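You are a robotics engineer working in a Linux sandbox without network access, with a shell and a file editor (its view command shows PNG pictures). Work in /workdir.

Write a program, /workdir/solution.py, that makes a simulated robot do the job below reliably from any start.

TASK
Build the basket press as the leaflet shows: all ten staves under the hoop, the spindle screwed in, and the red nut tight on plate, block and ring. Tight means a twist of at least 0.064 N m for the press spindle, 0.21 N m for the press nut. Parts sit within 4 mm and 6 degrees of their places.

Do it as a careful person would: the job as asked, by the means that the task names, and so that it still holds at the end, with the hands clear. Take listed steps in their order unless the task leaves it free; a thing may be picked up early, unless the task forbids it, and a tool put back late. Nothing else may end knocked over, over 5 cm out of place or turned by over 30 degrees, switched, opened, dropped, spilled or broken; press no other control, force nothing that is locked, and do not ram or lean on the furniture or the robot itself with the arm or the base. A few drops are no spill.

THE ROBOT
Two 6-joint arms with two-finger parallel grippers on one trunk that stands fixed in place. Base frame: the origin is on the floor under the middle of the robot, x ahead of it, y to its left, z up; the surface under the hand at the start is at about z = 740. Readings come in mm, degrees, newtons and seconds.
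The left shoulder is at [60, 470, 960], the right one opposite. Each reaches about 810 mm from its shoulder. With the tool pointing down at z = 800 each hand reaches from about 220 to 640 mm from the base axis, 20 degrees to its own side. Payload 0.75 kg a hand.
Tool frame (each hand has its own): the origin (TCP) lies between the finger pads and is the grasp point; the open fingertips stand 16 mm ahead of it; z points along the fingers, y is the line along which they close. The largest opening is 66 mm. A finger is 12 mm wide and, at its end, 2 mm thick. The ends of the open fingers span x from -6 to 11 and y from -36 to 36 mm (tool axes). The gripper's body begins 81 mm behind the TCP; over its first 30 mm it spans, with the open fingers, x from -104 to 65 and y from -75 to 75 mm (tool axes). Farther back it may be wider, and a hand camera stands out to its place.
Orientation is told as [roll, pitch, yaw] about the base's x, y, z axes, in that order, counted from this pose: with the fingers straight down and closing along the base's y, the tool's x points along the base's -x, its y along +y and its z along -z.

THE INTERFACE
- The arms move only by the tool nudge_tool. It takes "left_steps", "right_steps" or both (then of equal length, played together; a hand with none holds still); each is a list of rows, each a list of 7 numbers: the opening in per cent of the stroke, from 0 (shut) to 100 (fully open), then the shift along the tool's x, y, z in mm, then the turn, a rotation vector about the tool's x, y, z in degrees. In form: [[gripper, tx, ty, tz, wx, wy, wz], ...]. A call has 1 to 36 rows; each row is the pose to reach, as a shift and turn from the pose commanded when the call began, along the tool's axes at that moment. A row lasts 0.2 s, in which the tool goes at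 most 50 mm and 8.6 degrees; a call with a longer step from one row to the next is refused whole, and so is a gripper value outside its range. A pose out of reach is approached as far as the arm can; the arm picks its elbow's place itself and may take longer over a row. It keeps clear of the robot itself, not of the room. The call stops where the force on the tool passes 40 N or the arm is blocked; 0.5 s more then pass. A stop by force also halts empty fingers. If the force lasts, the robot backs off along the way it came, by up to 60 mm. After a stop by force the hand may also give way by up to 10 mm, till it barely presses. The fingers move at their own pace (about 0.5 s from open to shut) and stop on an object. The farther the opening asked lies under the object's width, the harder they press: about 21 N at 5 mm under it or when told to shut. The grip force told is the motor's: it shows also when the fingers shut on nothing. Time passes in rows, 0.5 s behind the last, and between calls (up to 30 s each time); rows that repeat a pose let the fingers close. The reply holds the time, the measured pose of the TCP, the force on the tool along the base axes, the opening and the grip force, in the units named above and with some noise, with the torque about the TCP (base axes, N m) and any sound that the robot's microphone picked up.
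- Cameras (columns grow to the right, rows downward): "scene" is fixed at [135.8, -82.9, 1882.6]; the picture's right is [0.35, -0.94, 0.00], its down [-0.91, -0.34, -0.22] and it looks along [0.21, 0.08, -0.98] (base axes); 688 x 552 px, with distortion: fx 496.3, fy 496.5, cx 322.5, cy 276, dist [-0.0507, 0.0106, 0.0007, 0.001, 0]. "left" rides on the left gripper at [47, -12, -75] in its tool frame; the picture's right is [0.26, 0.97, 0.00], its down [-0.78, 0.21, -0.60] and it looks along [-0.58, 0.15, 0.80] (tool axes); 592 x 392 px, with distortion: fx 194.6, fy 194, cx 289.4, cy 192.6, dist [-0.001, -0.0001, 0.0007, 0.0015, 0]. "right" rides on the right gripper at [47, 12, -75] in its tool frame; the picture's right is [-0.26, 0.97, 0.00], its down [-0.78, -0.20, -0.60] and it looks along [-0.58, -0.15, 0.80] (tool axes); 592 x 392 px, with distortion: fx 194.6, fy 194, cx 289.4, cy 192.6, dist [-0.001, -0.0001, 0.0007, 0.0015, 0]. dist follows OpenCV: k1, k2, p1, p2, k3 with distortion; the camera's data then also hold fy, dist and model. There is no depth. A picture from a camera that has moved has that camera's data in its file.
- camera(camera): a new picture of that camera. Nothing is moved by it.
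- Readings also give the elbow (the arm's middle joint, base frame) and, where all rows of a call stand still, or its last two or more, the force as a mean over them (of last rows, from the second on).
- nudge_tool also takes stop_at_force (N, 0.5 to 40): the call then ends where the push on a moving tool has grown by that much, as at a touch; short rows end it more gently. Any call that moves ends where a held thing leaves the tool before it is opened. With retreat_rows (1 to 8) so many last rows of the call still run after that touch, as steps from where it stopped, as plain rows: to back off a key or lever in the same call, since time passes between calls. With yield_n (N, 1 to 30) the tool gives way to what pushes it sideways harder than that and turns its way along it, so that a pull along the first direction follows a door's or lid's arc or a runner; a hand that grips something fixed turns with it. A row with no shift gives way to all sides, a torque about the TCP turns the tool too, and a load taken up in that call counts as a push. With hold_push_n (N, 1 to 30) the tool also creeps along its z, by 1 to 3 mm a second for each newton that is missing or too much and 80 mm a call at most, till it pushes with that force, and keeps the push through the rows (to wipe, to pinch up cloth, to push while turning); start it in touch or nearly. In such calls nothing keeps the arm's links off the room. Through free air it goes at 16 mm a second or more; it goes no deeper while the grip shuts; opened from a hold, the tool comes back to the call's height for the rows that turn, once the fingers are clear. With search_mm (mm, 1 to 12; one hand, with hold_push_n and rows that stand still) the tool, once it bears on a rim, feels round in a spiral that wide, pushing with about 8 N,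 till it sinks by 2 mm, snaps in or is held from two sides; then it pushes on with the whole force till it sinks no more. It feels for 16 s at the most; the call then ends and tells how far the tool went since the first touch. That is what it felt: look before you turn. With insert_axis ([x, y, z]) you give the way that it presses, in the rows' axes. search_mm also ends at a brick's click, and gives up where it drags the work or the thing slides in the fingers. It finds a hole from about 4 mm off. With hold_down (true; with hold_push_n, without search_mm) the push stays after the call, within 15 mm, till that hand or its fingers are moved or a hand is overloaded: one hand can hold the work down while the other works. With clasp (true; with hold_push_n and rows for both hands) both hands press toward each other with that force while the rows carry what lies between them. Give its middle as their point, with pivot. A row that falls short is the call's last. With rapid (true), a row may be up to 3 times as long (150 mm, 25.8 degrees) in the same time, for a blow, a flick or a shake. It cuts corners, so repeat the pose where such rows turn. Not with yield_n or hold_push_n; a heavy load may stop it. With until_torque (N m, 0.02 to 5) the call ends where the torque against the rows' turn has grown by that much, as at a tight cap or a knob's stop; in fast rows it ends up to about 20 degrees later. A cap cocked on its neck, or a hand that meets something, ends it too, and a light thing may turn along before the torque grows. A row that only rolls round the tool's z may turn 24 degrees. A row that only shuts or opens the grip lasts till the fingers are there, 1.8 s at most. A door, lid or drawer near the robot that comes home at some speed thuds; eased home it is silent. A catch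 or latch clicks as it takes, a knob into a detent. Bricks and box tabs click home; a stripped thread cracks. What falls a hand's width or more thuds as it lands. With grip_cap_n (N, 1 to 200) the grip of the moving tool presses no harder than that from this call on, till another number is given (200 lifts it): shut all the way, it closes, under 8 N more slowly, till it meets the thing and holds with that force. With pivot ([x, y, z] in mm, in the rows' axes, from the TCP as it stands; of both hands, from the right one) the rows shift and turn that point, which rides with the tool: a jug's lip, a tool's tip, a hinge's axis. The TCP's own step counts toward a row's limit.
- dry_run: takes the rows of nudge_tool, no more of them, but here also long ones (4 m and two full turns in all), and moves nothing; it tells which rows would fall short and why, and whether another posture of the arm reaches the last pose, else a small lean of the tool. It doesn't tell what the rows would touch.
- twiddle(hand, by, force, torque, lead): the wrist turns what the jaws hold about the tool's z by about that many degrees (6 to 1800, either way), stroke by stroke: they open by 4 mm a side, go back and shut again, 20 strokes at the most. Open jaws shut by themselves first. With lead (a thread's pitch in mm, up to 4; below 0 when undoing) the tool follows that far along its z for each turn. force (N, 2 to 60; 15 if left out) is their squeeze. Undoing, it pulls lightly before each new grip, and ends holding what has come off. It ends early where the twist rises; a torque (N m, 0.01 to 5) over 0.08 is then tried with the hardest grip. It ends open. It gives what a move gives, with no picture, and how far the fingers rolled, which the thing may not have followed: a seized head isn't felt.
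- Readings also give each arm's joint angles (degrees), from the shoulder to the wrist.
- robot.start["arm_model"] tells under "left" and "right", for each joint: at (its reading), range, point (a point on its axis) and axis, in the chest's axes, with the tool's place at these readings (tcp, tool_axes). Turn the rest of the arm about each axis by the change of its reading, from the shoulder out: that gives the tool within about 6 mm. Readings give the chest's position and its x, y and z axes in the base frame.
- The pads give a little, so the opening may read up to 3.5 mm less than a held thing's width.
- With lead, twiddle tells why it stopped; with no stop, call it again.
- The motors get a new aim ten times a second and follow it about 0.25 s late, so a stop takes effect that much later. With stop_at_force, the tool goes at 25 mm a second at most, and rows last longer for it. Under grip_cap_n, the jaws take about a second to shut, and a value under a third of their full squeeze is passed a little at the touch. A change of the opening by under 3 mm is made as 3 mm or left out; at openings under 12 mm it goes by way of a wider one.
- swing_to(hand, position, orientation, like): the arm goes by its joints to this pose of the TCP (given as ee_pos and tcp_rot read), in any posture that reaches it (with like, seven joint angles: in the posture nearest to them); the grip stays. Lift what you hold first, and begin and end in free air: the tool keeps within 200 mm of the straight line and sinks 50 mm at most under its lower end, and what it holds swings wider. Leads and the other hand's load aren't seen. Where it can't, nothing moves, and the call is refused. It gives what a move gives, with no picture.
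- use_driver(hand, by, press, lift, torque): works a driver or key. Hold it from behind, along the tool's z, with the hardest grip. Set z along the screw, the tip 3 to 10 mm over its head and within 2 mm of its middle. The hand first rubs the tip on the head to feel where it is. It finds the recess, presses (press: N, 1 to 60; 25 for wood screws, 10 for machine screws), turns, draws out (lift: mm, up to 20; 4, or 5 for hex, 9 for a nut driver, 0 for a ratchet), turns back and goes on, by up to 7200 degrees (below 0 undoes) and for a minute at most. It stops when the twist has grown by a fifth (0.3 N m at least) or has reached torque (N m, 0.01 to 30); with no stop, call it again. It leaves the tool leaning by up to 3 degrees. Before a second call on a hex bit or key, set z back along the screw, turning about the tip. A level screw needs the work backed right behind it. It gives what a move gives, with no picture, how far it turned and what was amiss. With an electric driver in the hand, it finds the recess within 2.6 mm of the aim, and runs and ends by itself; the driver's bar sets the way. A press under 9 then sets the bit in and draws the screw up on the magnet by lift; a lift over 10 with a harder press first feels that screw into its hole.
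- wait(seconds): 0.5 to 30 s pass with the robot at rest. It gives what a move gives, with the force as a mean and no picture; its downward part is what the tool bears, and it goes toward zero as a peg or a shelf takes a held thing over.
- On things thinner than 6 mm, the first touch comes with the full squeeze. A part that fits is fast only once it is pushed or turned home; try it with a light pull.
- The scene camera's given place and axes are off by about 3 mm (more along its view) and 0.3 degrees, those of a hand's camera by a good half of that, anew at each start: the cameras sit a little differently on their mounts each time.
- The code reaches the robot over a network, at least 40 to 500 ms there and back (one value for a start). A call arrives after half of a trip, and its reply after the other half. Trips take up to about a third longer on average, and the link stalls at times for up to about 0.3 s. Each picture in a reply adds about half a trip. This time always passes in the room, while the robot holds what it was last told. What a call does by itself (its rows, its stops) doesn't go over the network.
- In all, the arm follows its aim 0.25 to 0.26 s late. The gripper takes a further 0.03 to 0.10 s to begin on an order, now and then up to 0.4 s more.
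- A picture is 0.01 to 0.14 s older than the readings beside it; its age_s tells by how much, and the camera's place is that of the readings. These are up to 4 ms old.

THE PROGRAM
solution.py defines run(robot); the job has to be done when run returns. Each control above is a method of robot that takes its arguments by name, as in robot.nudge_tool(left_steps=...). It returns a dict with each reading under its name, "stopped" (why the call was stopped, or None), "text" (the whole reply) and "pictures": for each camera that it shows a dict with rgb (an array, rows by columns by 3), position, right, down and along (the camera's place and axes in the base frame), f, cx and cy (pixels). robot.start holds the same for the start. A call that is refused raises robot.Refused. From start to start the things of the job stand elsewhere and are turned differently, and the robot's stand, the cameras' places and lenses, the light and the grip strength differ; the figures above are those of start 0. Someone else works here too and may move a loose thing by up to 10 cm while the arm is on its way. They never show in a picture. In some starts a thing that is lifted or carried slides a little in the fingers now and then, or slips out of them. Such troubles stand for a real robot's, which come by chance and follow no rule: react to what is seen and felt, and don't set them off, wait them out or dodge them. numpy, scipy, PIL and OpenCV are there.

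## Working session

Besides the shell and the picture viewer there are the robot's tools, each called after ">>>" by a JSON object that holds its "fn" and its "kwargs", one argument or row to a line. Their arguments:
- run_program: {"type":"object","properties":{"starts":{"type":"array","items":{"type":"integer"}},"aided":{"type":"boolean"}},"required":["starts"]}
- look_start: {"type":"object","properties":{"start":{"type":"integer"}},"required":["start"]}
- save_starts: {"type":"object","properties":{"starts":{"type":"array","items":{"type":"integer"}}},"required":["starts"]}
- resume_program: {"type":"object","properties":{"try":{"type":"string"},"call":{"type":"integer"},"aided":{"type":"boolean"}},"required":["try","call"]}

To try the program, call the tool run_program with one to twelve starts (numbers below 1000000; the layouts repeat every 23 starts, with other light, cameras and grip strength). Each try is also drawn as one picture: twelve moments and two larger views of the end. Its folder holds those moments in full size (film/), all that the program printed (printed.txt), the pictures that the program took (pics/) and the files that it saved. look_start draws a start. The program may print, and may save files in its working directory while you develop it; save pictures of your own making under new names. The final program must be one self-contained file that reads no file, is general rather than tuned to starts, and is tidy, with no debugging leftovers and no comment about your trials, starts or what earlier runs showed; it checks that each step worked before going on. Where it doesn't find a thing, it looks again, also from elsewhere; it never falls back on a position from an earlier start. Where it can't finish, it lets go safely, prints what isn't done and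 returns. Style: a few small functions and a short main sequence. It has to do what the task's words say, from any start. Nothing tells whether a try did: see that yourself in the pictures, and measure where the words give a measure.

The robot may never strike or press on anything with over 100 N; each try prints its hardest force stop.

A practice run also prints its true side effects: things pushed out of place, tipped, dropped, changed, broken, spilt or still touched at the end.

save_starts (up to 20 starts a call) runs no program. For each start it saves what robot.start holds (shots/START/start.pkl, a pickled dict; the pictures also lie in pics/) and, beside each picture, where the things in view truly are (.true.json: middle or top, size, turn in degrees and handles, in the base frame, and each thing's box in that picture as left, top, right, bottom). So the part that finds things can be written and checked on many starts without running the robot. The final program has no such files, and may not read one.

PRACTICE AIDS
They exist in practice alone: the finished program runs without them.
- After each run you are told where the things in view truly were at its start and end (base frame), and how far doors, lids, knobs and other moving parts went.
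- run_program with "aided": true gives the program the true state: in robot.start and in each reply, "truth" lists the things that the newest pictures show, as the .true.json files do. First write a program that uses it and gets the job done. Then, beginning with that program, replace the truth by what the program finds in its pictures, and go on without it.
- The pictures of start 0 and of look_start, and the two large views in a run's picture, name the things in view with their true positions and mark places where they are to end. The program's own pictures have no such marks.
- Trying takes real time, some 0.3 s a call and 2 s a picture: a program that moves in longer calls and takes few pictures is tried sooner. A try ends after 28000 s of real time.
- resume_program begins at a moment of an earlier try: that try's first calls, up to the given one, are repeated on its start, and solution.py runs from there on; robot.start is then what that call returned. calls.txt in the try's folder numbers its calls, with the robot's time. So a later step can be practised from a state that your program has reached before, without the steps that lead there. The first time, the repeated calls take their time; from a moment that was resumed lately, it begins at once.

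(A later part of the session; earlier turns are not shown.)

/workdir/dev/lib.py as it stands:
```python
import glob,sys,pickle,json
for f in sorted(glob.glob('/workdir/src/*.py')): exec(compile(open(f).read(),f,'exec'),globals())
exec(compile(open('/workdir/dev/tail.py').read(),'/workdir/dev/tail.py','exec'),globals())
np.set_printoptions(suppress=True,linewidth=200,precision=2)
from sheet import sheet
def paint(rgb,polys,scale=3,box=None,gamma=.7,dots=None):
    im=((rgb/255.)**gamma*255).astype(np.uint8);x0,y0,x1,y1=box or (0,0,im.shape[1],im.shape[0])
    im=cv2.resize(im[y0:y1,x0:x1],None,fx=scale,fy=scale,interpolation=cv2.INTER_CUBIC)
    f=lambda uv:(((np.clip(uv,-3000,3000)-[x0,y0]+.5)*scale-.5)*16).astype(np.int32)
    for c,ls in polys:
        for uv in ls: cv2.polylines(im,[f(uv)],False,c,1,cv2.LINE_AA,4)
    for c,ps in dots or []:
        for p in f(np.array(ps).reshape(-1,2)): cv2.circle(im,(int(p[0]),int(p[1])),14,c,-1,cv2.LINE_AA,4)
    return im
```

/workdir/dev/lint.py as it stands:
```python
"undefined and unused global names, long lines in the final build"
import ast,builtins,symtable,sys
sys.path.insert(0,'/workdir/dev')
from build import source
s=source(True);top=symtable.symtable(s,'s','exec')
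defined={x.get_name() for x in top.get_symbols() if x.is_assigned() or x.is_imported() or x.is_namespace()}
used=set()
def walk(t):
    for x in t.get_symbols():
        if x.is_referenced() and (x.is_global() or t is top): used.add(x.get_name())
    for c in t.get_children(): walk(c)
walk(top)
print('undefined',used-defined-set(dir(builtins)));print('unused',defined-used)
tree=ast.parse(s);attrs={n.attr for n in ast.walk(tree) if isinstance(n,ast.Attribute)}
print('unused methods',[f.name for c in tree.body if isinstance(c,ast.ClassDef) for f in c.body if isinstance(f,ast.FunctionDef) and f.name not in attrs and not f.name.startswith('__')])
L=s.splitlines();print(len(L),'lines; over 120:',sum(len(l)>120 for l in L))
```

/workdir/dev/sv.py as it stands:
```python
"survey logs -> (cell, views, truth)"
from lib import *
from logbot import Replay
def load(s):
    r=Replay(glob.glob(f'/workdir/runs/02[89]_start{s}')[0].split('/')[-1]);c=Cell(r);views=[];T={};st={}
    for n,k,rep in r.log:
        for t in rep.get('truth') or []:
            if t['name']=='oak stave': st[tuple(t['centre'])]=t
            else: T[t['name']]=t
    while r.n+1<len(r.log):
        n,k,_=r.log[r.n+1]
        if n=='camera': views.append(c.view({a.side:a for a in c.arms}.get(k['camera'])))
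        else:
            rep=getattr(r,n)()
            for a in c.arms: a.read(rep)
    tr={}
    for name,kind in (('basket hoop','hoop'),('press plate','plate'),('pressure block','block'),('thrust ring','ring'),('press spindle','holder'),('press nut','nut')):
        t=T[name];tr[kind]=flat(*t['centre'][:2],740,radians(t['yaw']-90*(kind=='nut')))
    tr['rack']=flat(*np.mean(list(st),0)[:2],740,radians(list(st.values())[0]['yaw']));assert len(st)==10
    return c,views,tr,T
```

>>> {"fn": "run_program", "kwargs": {
  "starts": [4,7,1,8,15,20],
  "aided": true
}}

```text
start 4: the program ran to its end; ended at 470 s after 150 calls; force stops 0; side effects: none; picture: runs/056_start4/film.png
truly, at the start (base frame, mm): oak stave middle [410.0, 440.0, 800.0], turned -88.0 degrees; oak stave middle [411.0, 398.0, 800.0], turned -88.0 degrees; oak stave middle [413.0, 356.0, 800.0], turned -88.0 degrees; oak stave middle [414.0, 314.0, 800.0], turned -88.0 degrees; oak stave middle [415.0, 272.0, 800.0], turned -88.0 degrees; oak stave middle [490.0, 443.0, 800.0], turned -88.0 degrees; oak stave middle [491.0, 401.0, 800.0], turned -88.0 degrees; oak stave middle [493.0, 359.0, 800.0], turned -88.0 degrees; oak stave middle [494.0, 317.0, 800.0], turned -88.0 degrees; oak stave middle [495.0, 275.0, 800.0], turned -88.0 degrees; basket hoop middle [481.0, -135.0, 749.0], turned -89.0 degrees; press plate middle [627.0, -36.0, 784.0], turned -89.0 degrees; pressure block middle [459.0, -299.0, 751.0], turned -10.0 degrees; thrust ring middle [373.0, -147.0, 745.0], turned 3.0 degrees; press spindle middle [567.0, -308.0, 819.0], turned -81.0 degrees; press nut middle [347.0, 102.0, 753.0], turned -96.0 degrees
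truly, at the end (base frame, mm): oak stave middle [410.0, 440.0, 800.0], turned -88.0 degrees; oak stave middle [411.0, 398.0, 800.0], turned -88.0 degrees; oak stave middle [413.0, 356.0, 800.0], turned -88.0 degrees; oak stave middle [414.0, 314.0, 800.0], turned -88.0 degrees; oak stave middle [415.0, 272.0, 800.0], turned -88.0 degrees; oak stave middle [490.0, 443.0, 800.0], turned -88.0 degrees; oak stave middle [491.0, 401.0, 800.0], turned -88.0 degrees; oak stave middle [493.0, 359.0, 800.0], turned -88.0 degrees; oak stave middle [494.0, 317.0, 800.0], turned -88.0 degrees; oak stave middle [495.0, 275.0, 800.0], turned -88.0 degrees; basket hoop middle [300.0, 2.0, 749.0], turned 162.0 degrees; press plate middle [627.0, -36.0, 784.0], turned -89.0 degrees; pressure block middle [459.0, -299.0, 751.0], turned -10.0 degrees; thrust ring middle [373.0, -147.0, 745.0], turned 3.0 degrees; press spindle middle [567.0, -308.0, 819.0], turned -81.0 degrees; press nut middle [347.0, 102.0, 753.0], turned -96.0 degrees
Trouble with hoop: injected.
The press is built.

start 7: the program ran to its end; ended at 1256 s after 377 calls; force stops 0; side effects: none; picture: runs/056_start7/film.png
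truly, at the start (base frame, mm): oak stave middle [493.0, 403.0, 800.0], turned -88.0 degrees; oak stave middle [494.0, 361.0, 800.0], turned -88.0 degrees; oak stave middle [496.0, 319.0, 800.0], turned -88.0 degrees; oak stave middle [497.0, 277.0, 800.0], turned -88.0 degrees; oak stave middle [499.0, 235.0, 800.0], turned -88.0 degrees; oak stave middle [573.0, 405.0, 800.0], turned -88.0 degrees; oak stave middle [574.0, 363.0, 800.0], turned -88.0 degrees; oak stave middle [576.0, 322.0, 800.0], turned -88.0 degrees; oak stave middle [577.0, 280.0, 800.0], turned -88.0 degrees; oak stave middle [579.0, 238.0, 800.0], turned -88.0 degrees; basket hoop middle [348.0, -131.0, 749.0], turned -174.0 degrees; press plate middle [587.0, -79.0, 784.0], turned 80.0 degrees; pressure block middle [498.0, -213.0, 751.0], turned -59.0 degrees; thrust ring middle [314.0, -265.0, 745.0], turned -2.0 degrees; press spindle middle [640.0, -307.0, 819.0], turned -57.0 degrees; press nut middle [347.0, 124.0, 753.0], turned -109.0 degrees
truly, at the end (base frame, mm): oak stave middle [493.0, 403.0, 800.0], turned -88.0 degrees; oak stave middle [494.0, 361.0, 800.0], turned -88.0 degrees; oak stave middle [496.0, 319.0, 800.0], turned -88.0 degrees; oak stave middle [497.0, 277.0, 800.0], turned -88.0 degrees; oak stave middle [499.0, 235.0, 800.0], turned -88.0 degrees; oak stave middle [573.0, 405.0, 800.0], turned -88.0 degrees; oak stave middle [574.0, 363.0, 800.0], turned -88.0 degrees; oak stave middle [576.0, 322.0, 800.0], turned -88.0 degrees; oak stave middle [577.0, 280.0, 800.0], turned -88.0 degrees; oak stave middle [579.0, 238.0, 800.0], turned -88.0 degrees; basket hoop middle [321.0, 245.0, 809.0], turned 31.0 degrees; press plate middle [587.0, -79.0,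 784.0], turned 80.0 degrees; pressure block middle [498.0, -213.0, 751.0], turned -59.0 degrees; thrust ring middle [314.0, -265.0, 745.0], turned -2.0 degrees; press spindle middle [640.0, -307.0, 819.0], turned -57.0 degrees; press nut middle [347.0, 124.0, 753.0], turned -109.0 degrees
Trouble with hoop: injected.
Trouble with hoop: not found: hoop.
Trouble with hoop: not found: hoop.
Trouble with hoop: not found: hoop.
Trouble with hoop: not found: hoop.
Trouble with hoop: not found: hoop.
Not done: hoop

start 1: the program ran to its end; ended at 470 s after 147 calls; force stops 0; side effects: none; picture: runs/056_start1/film.png
truly, at the start (base frame, mm): oak stave middle [462.0, 387.0, 800.0], turned -60.0 degrees; oak stave middle [483.0, 350.0, 800.0], turned -60.0 degrees; oak stave middle [503.0, 314.0, 800.0], turned -60.0 degrees; oak stave middle [524.0, 277.0, 800.0], turned -60.0 degrees; oak stave middle [545.0, 241.0, 800.0], turned -60.0 degrees; oak stave middle [532.0, 426.0, 800.0], turned -60.0 degrees; oak stave middle [552.0, 390.0, 800.0], turned -60.0 degrees; oak stave middle [573.0, 353.0, 800.0], turned -60.0 degrees; oak stave middle [594.0, 316.0, 800.0], turned -60.0 degrees; oak stave middle [614.0, 280.0, 800.0], turned -60.0 degrees; basket hoop middle [346.0, 71.0, 749.0], turned 171.0 degrees; press plate middle [565.0, -136.0, 784.0], turned 108.0 degrees; pressure block middle [615.0, -381.0, 751.0], turned -93.0 degrees; thrust ring middle [394.0, -144.0, 745.0], turned -20.0 degrees; press spindle middle [474.0, -316.0, 819.0], turned -107.0 degrees; press nut middle [361.0, 287.0, 753.0], turned 163.0 degrees
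truly, at the end (base frame, mm): oak stave middle [462.0, 387.0, 800.0], turned -60.0 degrees; oak stave middle [483.0, 350.0, 800.0], turned -60.0 degrees; oak stave middle [503.0, 314.0, 800.0], turned -60.0 degrees; oak stave middle [524.0, 277.0, 800.0], turned -60.0 degrees; oak stave middle [545.0, 241.0, 800.0], turned -60.0 degrees; oak stave middle [532.0, 426.0, 800.0], turned -60.0 degrees; oak stave middle [552.0, 390.0, 800.0], turned -60.0 degrees; oak stave middle [573.0, 353.0, 800.0], turned -60.0 degrees; oak stave middle [594.0, 316.0, 800.0], turned -60.0 degrees; oak stave middle [614.0, 280.0, 800.0], turned -60.0 degrees; basket hoop middle [300.0, 0.0, 749.0], turned -27.0 degrees; press plate middle [565.0, -136.0, 784.0], turned 108.0 degrees; pressure block middle [615.0, -381.0, 751.0], turned -93.0 degrees; thrust ring middle [394.0, -144.0, 745.0], turned -20.0 degrees; press spindle middle [474.0, -316.0, 819.0], turned -107.0 degrees; press nut middle [361.0, 287.0, 753.0], turned 163.0 degrees
Trouble with hoop: injected.
The press is built.

start 8: the program ran to its end; ended at 451 s after 145 calls; force stops 0; side effects: none; picture: runs/056_start8/film.png
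truly, at the start (base frame, mm): oak stave middle [495.0, 265.0, 800.0], turned -83.0 degrees; oak stave middle [500.0, 224.0, 800.0], turned -83.0 degrees; oak stave middle [505.0, 182.0, 800.0], turned -83.0 degrees; oak stave middle [510.0, 140.0, 800.0], turned -83.0 degrees; oak stave middle [515.0, 98.0, 800.0], turned -83.0 degrees; oak stave middle [575.0, 275.0, 800.0], turned -83.0 degrees; oak stave middle [579.0, 233.0, 800.0], turned -83.0 degrees; oak stave middle [584.0, 191.0, 800.0], turned -83.0 degrees; oak stave middle [589.0, 149.0, 800.0], turned -83.0 degrees; oak stave middle [594.0, 108.0, 800.0], turned -83.0 degrees; basket hoop middle [394.0, -242.0, 749.0], turned 88.0 degrees; press plate middle [569.0, -210.0, 784.0], turned -63.0 degrees; pressure block middle [738.0, -337.0, 751.0], turned -97.0 degrees; thrust ring middle [430.0, -423.0, 745.0], turned 3.0 degrees; press spindle middle [558.0, -356.0, 819.0], turned -119.0 degrees; press nut middle [376.0, -96.0, 753.0], turned 8.0 degrees
truly, at the end (base frame, mm): oak stave middle [515.0, 98.0, 800.0], turned -83.0 degrees; oak stave middle [579.0, 233.0, 800.0], turned -83.0 degrees; oak stave middle [584.0, 191.0, 800.0], turned -83.0 degrees; oak stave middle [589.0, 149.0, 800.0], turned -83.0 degrees; oak stave middle [594.0, 108.0, 800.0], turned -83.0 degrees; basket hoop middle [296.0, 67.0, 749.0], turned -131.0 degrees; press plate middle [569.0, -210.0, 784.0], turned -63.0 degrees; pressure block middle [738.0, -337.0, 751.0], turned -97.0 degrees; thrust ring middle [430.0, -423.0, 745.0], turned 3.0 degrees; press spindle middle [558.0, -356.0, 819.0], turned -119.0 degrees; press nut middle [376.0, -96.0, 753.0], turned 8.0 degrees; fittings board middle [540.0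, 420.0, 752.0], turned -90.0 degrees; spindle holder middle [558.0, -356.0, 760.0], turned -119.0 degrees
Trouble with hoop: injected.
The press is built.

start 15: the program ran to its end; ended at 484 s after 147 calls; force stops 0; side effects: none; picture: runs/056_start15/film.png
truly, at the start (base frame, mm): oak stave middle [583.0, 257.0, 800.0], turned -116.0 degrees; oak stave middle [565.0, 219.0, 800.0], turned -116.0 degrees; oak stave middle [546.0, 182.0, 800.0], turned -116.0 degrees; oak stave middle [527.0, 144.0, 800.0], turned -116.0 degrees; oak stave middle [509.0, 106.0, 800.0], turned -116.0 degrees; oak stave middle [655.0, 221.0, 800.0], turned -116.0 degrees; oak stave middle [636.0, 184.0, 800.0], turned -116.0 degrees; oak stave middle [618.0, 146.0, 800.0], turned -116.0 degrees; oak stave middle [599.0, 109.0, 800.0], turned -116.0 degrees; oak stave middle [580.0, 71.0, 800.0], turned -116.0 degrees; basket hoop middle [395.0, -466.0, 749.0], turned -155.0 degrees; press plate middle [372.0, -26.0, 784.0], turned 69.0 degrees; pressure block middle [617.0, -263.0, 751.0], turned -53.0 degrees; thrust ring middle [539.0, -328.0, 745.0], turned -10.0 degrees; press spindle middle [589.0, -408.0, 819.0], turned -77.0 degrees; press nut middle [338.0, 134.0, 753.0], turned -27.0 degrees
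truly, at the end (base frame, mm): oak stave middle [583.0, 257.0, 800.0], turned -116.0 degrees; oak stave middle [565.0, 219.0, 800.0], turned -116.0 degrees; oak stave middle [546.0, 182.0, 800.0], turned -116.0 degrees; oak stave middle [527.0, 144.0, 800.0], turned -116.0 degrees; oak stave middle [509.0, 106.0, 800.0], turned -116.0 degrees; oak stave middle [655.0, 221.0, 800.0], turned -116.0 degrees; oak stave middle [636.0, 184.0, 800.0], turned -116.0 degrees; oak stave middle [618.0, 146.0, 800.0], turned -116.0 degrees; oak stave middle [599.0, 109.0, 800.0], turned -116.0 degrees; oak stave middle [580.0, 71.0, 800.0], turned -116.0 degrees; basket hoop middle [423.0, -248.0, 749.0], turned -118.0 degrees; press plate middle [372.0, -26.0, 784.0], turned 69.0 degrees; pressure block middle [617.0, -263.0, 751.0], turned -53.0 degrees; thrust ring middle [539.0, -328.0, 745.0], turned -10.0 degrees; press spindle middle [589.0, -408.0, 819.0], turned -77.0 degrees; press nut middle [338.0, 134.0, 753.0], turned -27.0 degrees
Trouble with hoop: injected.
The press is built.

start 20: the program ran to its end; ended at 525 s after 170 calls; force stops 0; side effects: none; picture: runs/056_start20/film.png
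truly, at the start (base frame, mm): oak stave middle [539.0, 429.0, 800.0], turned -112.0 degrees; oak stave middle [523.0, 390.0, 800.0], turned -112.0 degrees; oak stave middle [507.0, 352.0, 800.0], turned -112.0 degrees; oak stave middle [491.0, 313.0, 800.0], turned -112.0 degrees; oak stave middle [475.0, 274.0, 800.0], turned -112.0 degrees; oak stave middle [613.0, 399.0, 800.0], turned -112.0 degrees; oak stave middle [597.0, 360.0, 800.0], turned -112.0 degrees; oak stave middle [581.0, 321.0, 800.0], turned -112.0 degrees; oak stave middle [565.0, 282.0, 800.0], turned -112.0 degrees; oak stave middle [549.0, 243.0, 800.0], turned -112.0 degrees; basket hoop middle [396.0, -4.0, 749.0], turned -178.0 degrees; press plate middle [536.0, -55.0, 784.0], turned -89.0 degrees; pressure block middle [474.0, -302.0, 751.0], turned -20.0 degrees; thrust ring middle [388.0, -274.0, 745.0], turned 173.0 degrees; press spindle middle [464.0, -188.0, 819.0], turned -85.0 degrees; press nut middle [362.0, 165.0, 753.0], turned -104.0 degrees
truly, at the end (base frame, mm): oak stave middle [539.0, 429.0, 800.0], turned -112.0 degrees; oak stave middle [523.0, 390.0, 800.0], turned -112.0 degrees; oak stave middle [507.0, 352.0, 800.0], turned -112.0 degrees; oak stave middle [491.0, 313.0, 800.0], turned -112.0 degrees; oak stave middle [475.0, 274.0, 800.0], turned -112.0 degrees; oak stave middle [613.0, 399.0, 800.0], turned -112.0 degrees; oak stave middle [597.0, 360.0, 800.0], turned -112.0 degrees; oak stave middle [581.0, 321.0, 800.0], turned -112.0 degrees; oak stave middle [565.0, 282.0, 800.0], turned -112.0 degrees; oak stave middle [549.0, 243.0, 800.0], turned -112.0 degrees; basket hoop middle [365.0, -3.0, 749.0], turned 95.0 degrees; press plate middle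 [536.0, -55.0, 784.0], turned -89.0 degrees; pressure block middle [496.0, -330.0, 751.0], turned -25.0 degrees; thrust ring middle [388.0, -274.0, 745.0], turned 173.0 degrees; press spindle middle [478.0, -185.0, 819.0], turned -80.0 degrees; press nut middle [362.0, 165.0, 753.0], turned -104.0 degrees
Trouble with hoop: injected.
The press is built.
```

```bash
cd /workdir; for s in 4 1 8 15 20; do echo == $s; grep -h "INJECT\|TROUBLE\|find hoop\|plan\|gripped\|searched\|placed\|REPLY" runs/056_start$s/o.txt | awk '$1>62' | cut -c1-150 | head -12; done; grep -h "searched" runs/056_start7/o.txt | head -2
```

```text
== 4
  63 TROUBLE injected t=238 cpu=59
  64   REPLY nudge_tool None ['heard: thud']
  80   searched -1.00 None [5000.    -0.   749.5] [-0. -0.  1.] TRUE [ 239. -272.  749.] yaw -90 tilt 0 (mine [4761.   272.     0.5])
  99   find hoop [(0.92, [234.0, -270.0])]
  99 plan hoop R8/w16/t20/z21/d1 t=356 cpu=76
 112   gripped 14.4 miss [-0.3  0.3 -0.4] [ 0.4  0.6 -0.6]
 147   placed [-0.8  0.8  0.   0.   0.  -0.2] TRUE [300.   2. 749.] yaw 162 tilt 0 (mine [-1.1 -2.3  0.5])
== 1
  63 TROUBLE injected t=233 cpu=77
  64   REPLY nudge_tool None ['heard: thud']
  82   searched -1.00 None [5000.    -0.3  749.5] [-0.  0.  1.] TRUE [ 293. -255.  749.] yaw 64 tilt 0 (mine [4707.   254.7    0.5])
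 101   find hoop [(0.89, [292.0, -254.0])]
 101 plan hoop R8/w16/t20/z21/d1 t=345 cpu=99
 113   gripped 15.0 miss [ 0.8 -0.1 -0.1] [-0.9  1.2  0.3]
 143   placed [-1.8 -0.2  0.   0.   0.   0. ] TRUE [300.   0. 749.] yaw -27 tilt 0 (mine [1.8 0.2 0.5])
== 8
  80   searched -1.00 None [5000.     0.4  749.5] [-0.  0.  1.] TRUE [ 272. -173.  749.] yaw -100 tilt 0 (mine [4728.   173.4    0.5])
  99   find hoop [(0.92, [282.0, -174.0])]
  99 plan hoop R8/w16/t20/z21/d1 t=331 cpu=85
 109   gripped 14.7 miss [-0.3  0.5  0.7] [ 0.1  0.1 -1.5]
 141   placed [ 0.8 -1.4  0.   0.   0.  -0.2] TRUE [296.  67. 749.] yaw -131 tilt 0 (mine [4.4 4.6 0.5])
== 15
  80   searched -1.00 None [5000.    -0.1  749.5] [0. 0. 1.] TRUE [ 271. -180.  749.] yaw -88 tilt 0 (mine [4729.   179.9    0.5])
  99   find hoop [(0.82, [272.0, -180.0])]
  99 plan hoop R8/w16/t20/z21/d1 t=360 cpu=81
 110   gripped 15.1 miss [ 0.5  0.2 -0.6] [0.5 0.3 0.4]
 143   placed [-0.5 -1.9 -0.  -0.  -0.   0.1] TRUE [ 423. -248.  749.] yaw -118 tilt 0 (mine [-1.1 -1.4  0.5])
== 20
  68 INJECT hoop [ 297.1 -151.   837.8] -0.4741128683561328
  69 TROUBLE injected t=251 cpu=73
  88   searched -1.00 None [5000.    -0.1  749.5] [0. 0. 1.] TRUE [ 322. -186.  808.] yaw 4 tilt 90 (mine [4678.   185.9  -58.5])
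 107   find hoop [(0.35, [392.0, -246.0]), (0.78, [392.0, -246.0]), (0.41, [392.0, -246.0]), (0.75, [392.0, -246.0]), (0.31, [366.0, -252.0]), (0.79, 
 107 plan hoop R7/w5/t-165/z-6/d0 t=371 cpu=99
 117   gripped 2.9 miss [-0.5 -0.4 -0.3] [0.1 0.4 0.6]
 122 plan hoop L9/w16/t20/z21/d1 t=418 cpu=109
 131   gripped 15.0 miss [-0.5 -0.1  0.1] [-0.2  0.3  0.3]
 167   placed [ 1.   0.3 -0.  -0.   0.  -0.2] TRUE [365.  -3. 749.] yaw 95 tilt 0 (mine [-4.2  2.3  0.5])
  88   searched -1.00 None [5000.     0.   749.5] [0. 0. 1.] TRUE [321. 245. 809.] yaw 31 tilt 90 (mine [4679.  -245.   -59.5])
 149   searched -1.00 None [5000.     0.   749.5] [0. 0. 1.] TRUE [321. 245. 809.] yaw 31 tilt 90 (mine [4679.  -245.   -59.5])
```

```bash
cd /workdir && export OMP_NUM_THREADS=1 OPENBLAS_NUM_THREADS=1 && python3 dev/lint.py; wc -l src/*.py; cat dev/build.py
```

```text
undefined set()
unused {'run'}
unused methods []
2427 lines; over 120: 0
   225 src/a_geometry.py
    90 src/b_models.py
   381 src/c_vision.py
   194 src/d_robot.py
   319 src/e_plan.py
    58 src/e_travel.py
   126 src/f_fallen.py
   173 src/f_survey.py
   254 src/g_handle.py
   125 src/g_install.py
   133 src/g_recover.py
    62 src/g_shove.py
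   170 src/h_screw.py
   134 src/i_main.py
  2444 total
"build.py [final | RUN CALL] ; env EXTRA=file appended"
import glob,sys,re,os
def source(final=False,resume=None):
    s='\n\n'.join(open(f).read() for f in sorted(glob.glob('/workdir/src/*.py')))
    if final: return ''.join(l for l in s.splitlines(True) if not l.rstrip().endswith('#dbg'))
    s+=open('/workdir/dev/tail.py').read().replace('RESUME = None','RESUME = %r'%(resume,))
    return s+('\n\n'+open(os.environ['EXTRA']).read() if os.environ.get('EXTRA') else '')
if __name__=='__main__':
    a=sys.argv[1:]
    s=source(a==['final'],(a[0],int(a[1])) if len(a)==2 else None);compile(s,'solution.py','exec')
    open('/workdir/solution.py','w').write(s);print(len(s.splitlines()),'lines')
```

```bash
cd /workdir && export OMP_NUM_THREADS=1 OPENBLAS_NUM_THREADS=1 && python3 dev/build.py && timeout 500 python3 dev/dry.py 2 2>&1 | tail -15
```

```text
2589 lines
2 calls 674 cpu 130 #0  L10e/t50 #4  L4e/t20 #3  L2/t20 #1  L1/t30 #2  L2/t20 #9  L2/t20>485,35 R4/t50 #8  L2/t20>485,35 R2/t40 #7  L2/t40 #6  L1/t30 #5  L2/t20 hoop R10/w16/t40/d8 spindle R3/w13/t50 strokes left 100 L0/w13/t40 plate R9/w42/t50/d28 block R7/w52/t40/d3 ring R7/w36/t40/d8 nut L2/w30/t30 crank left [-42.07  40.  ]
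```

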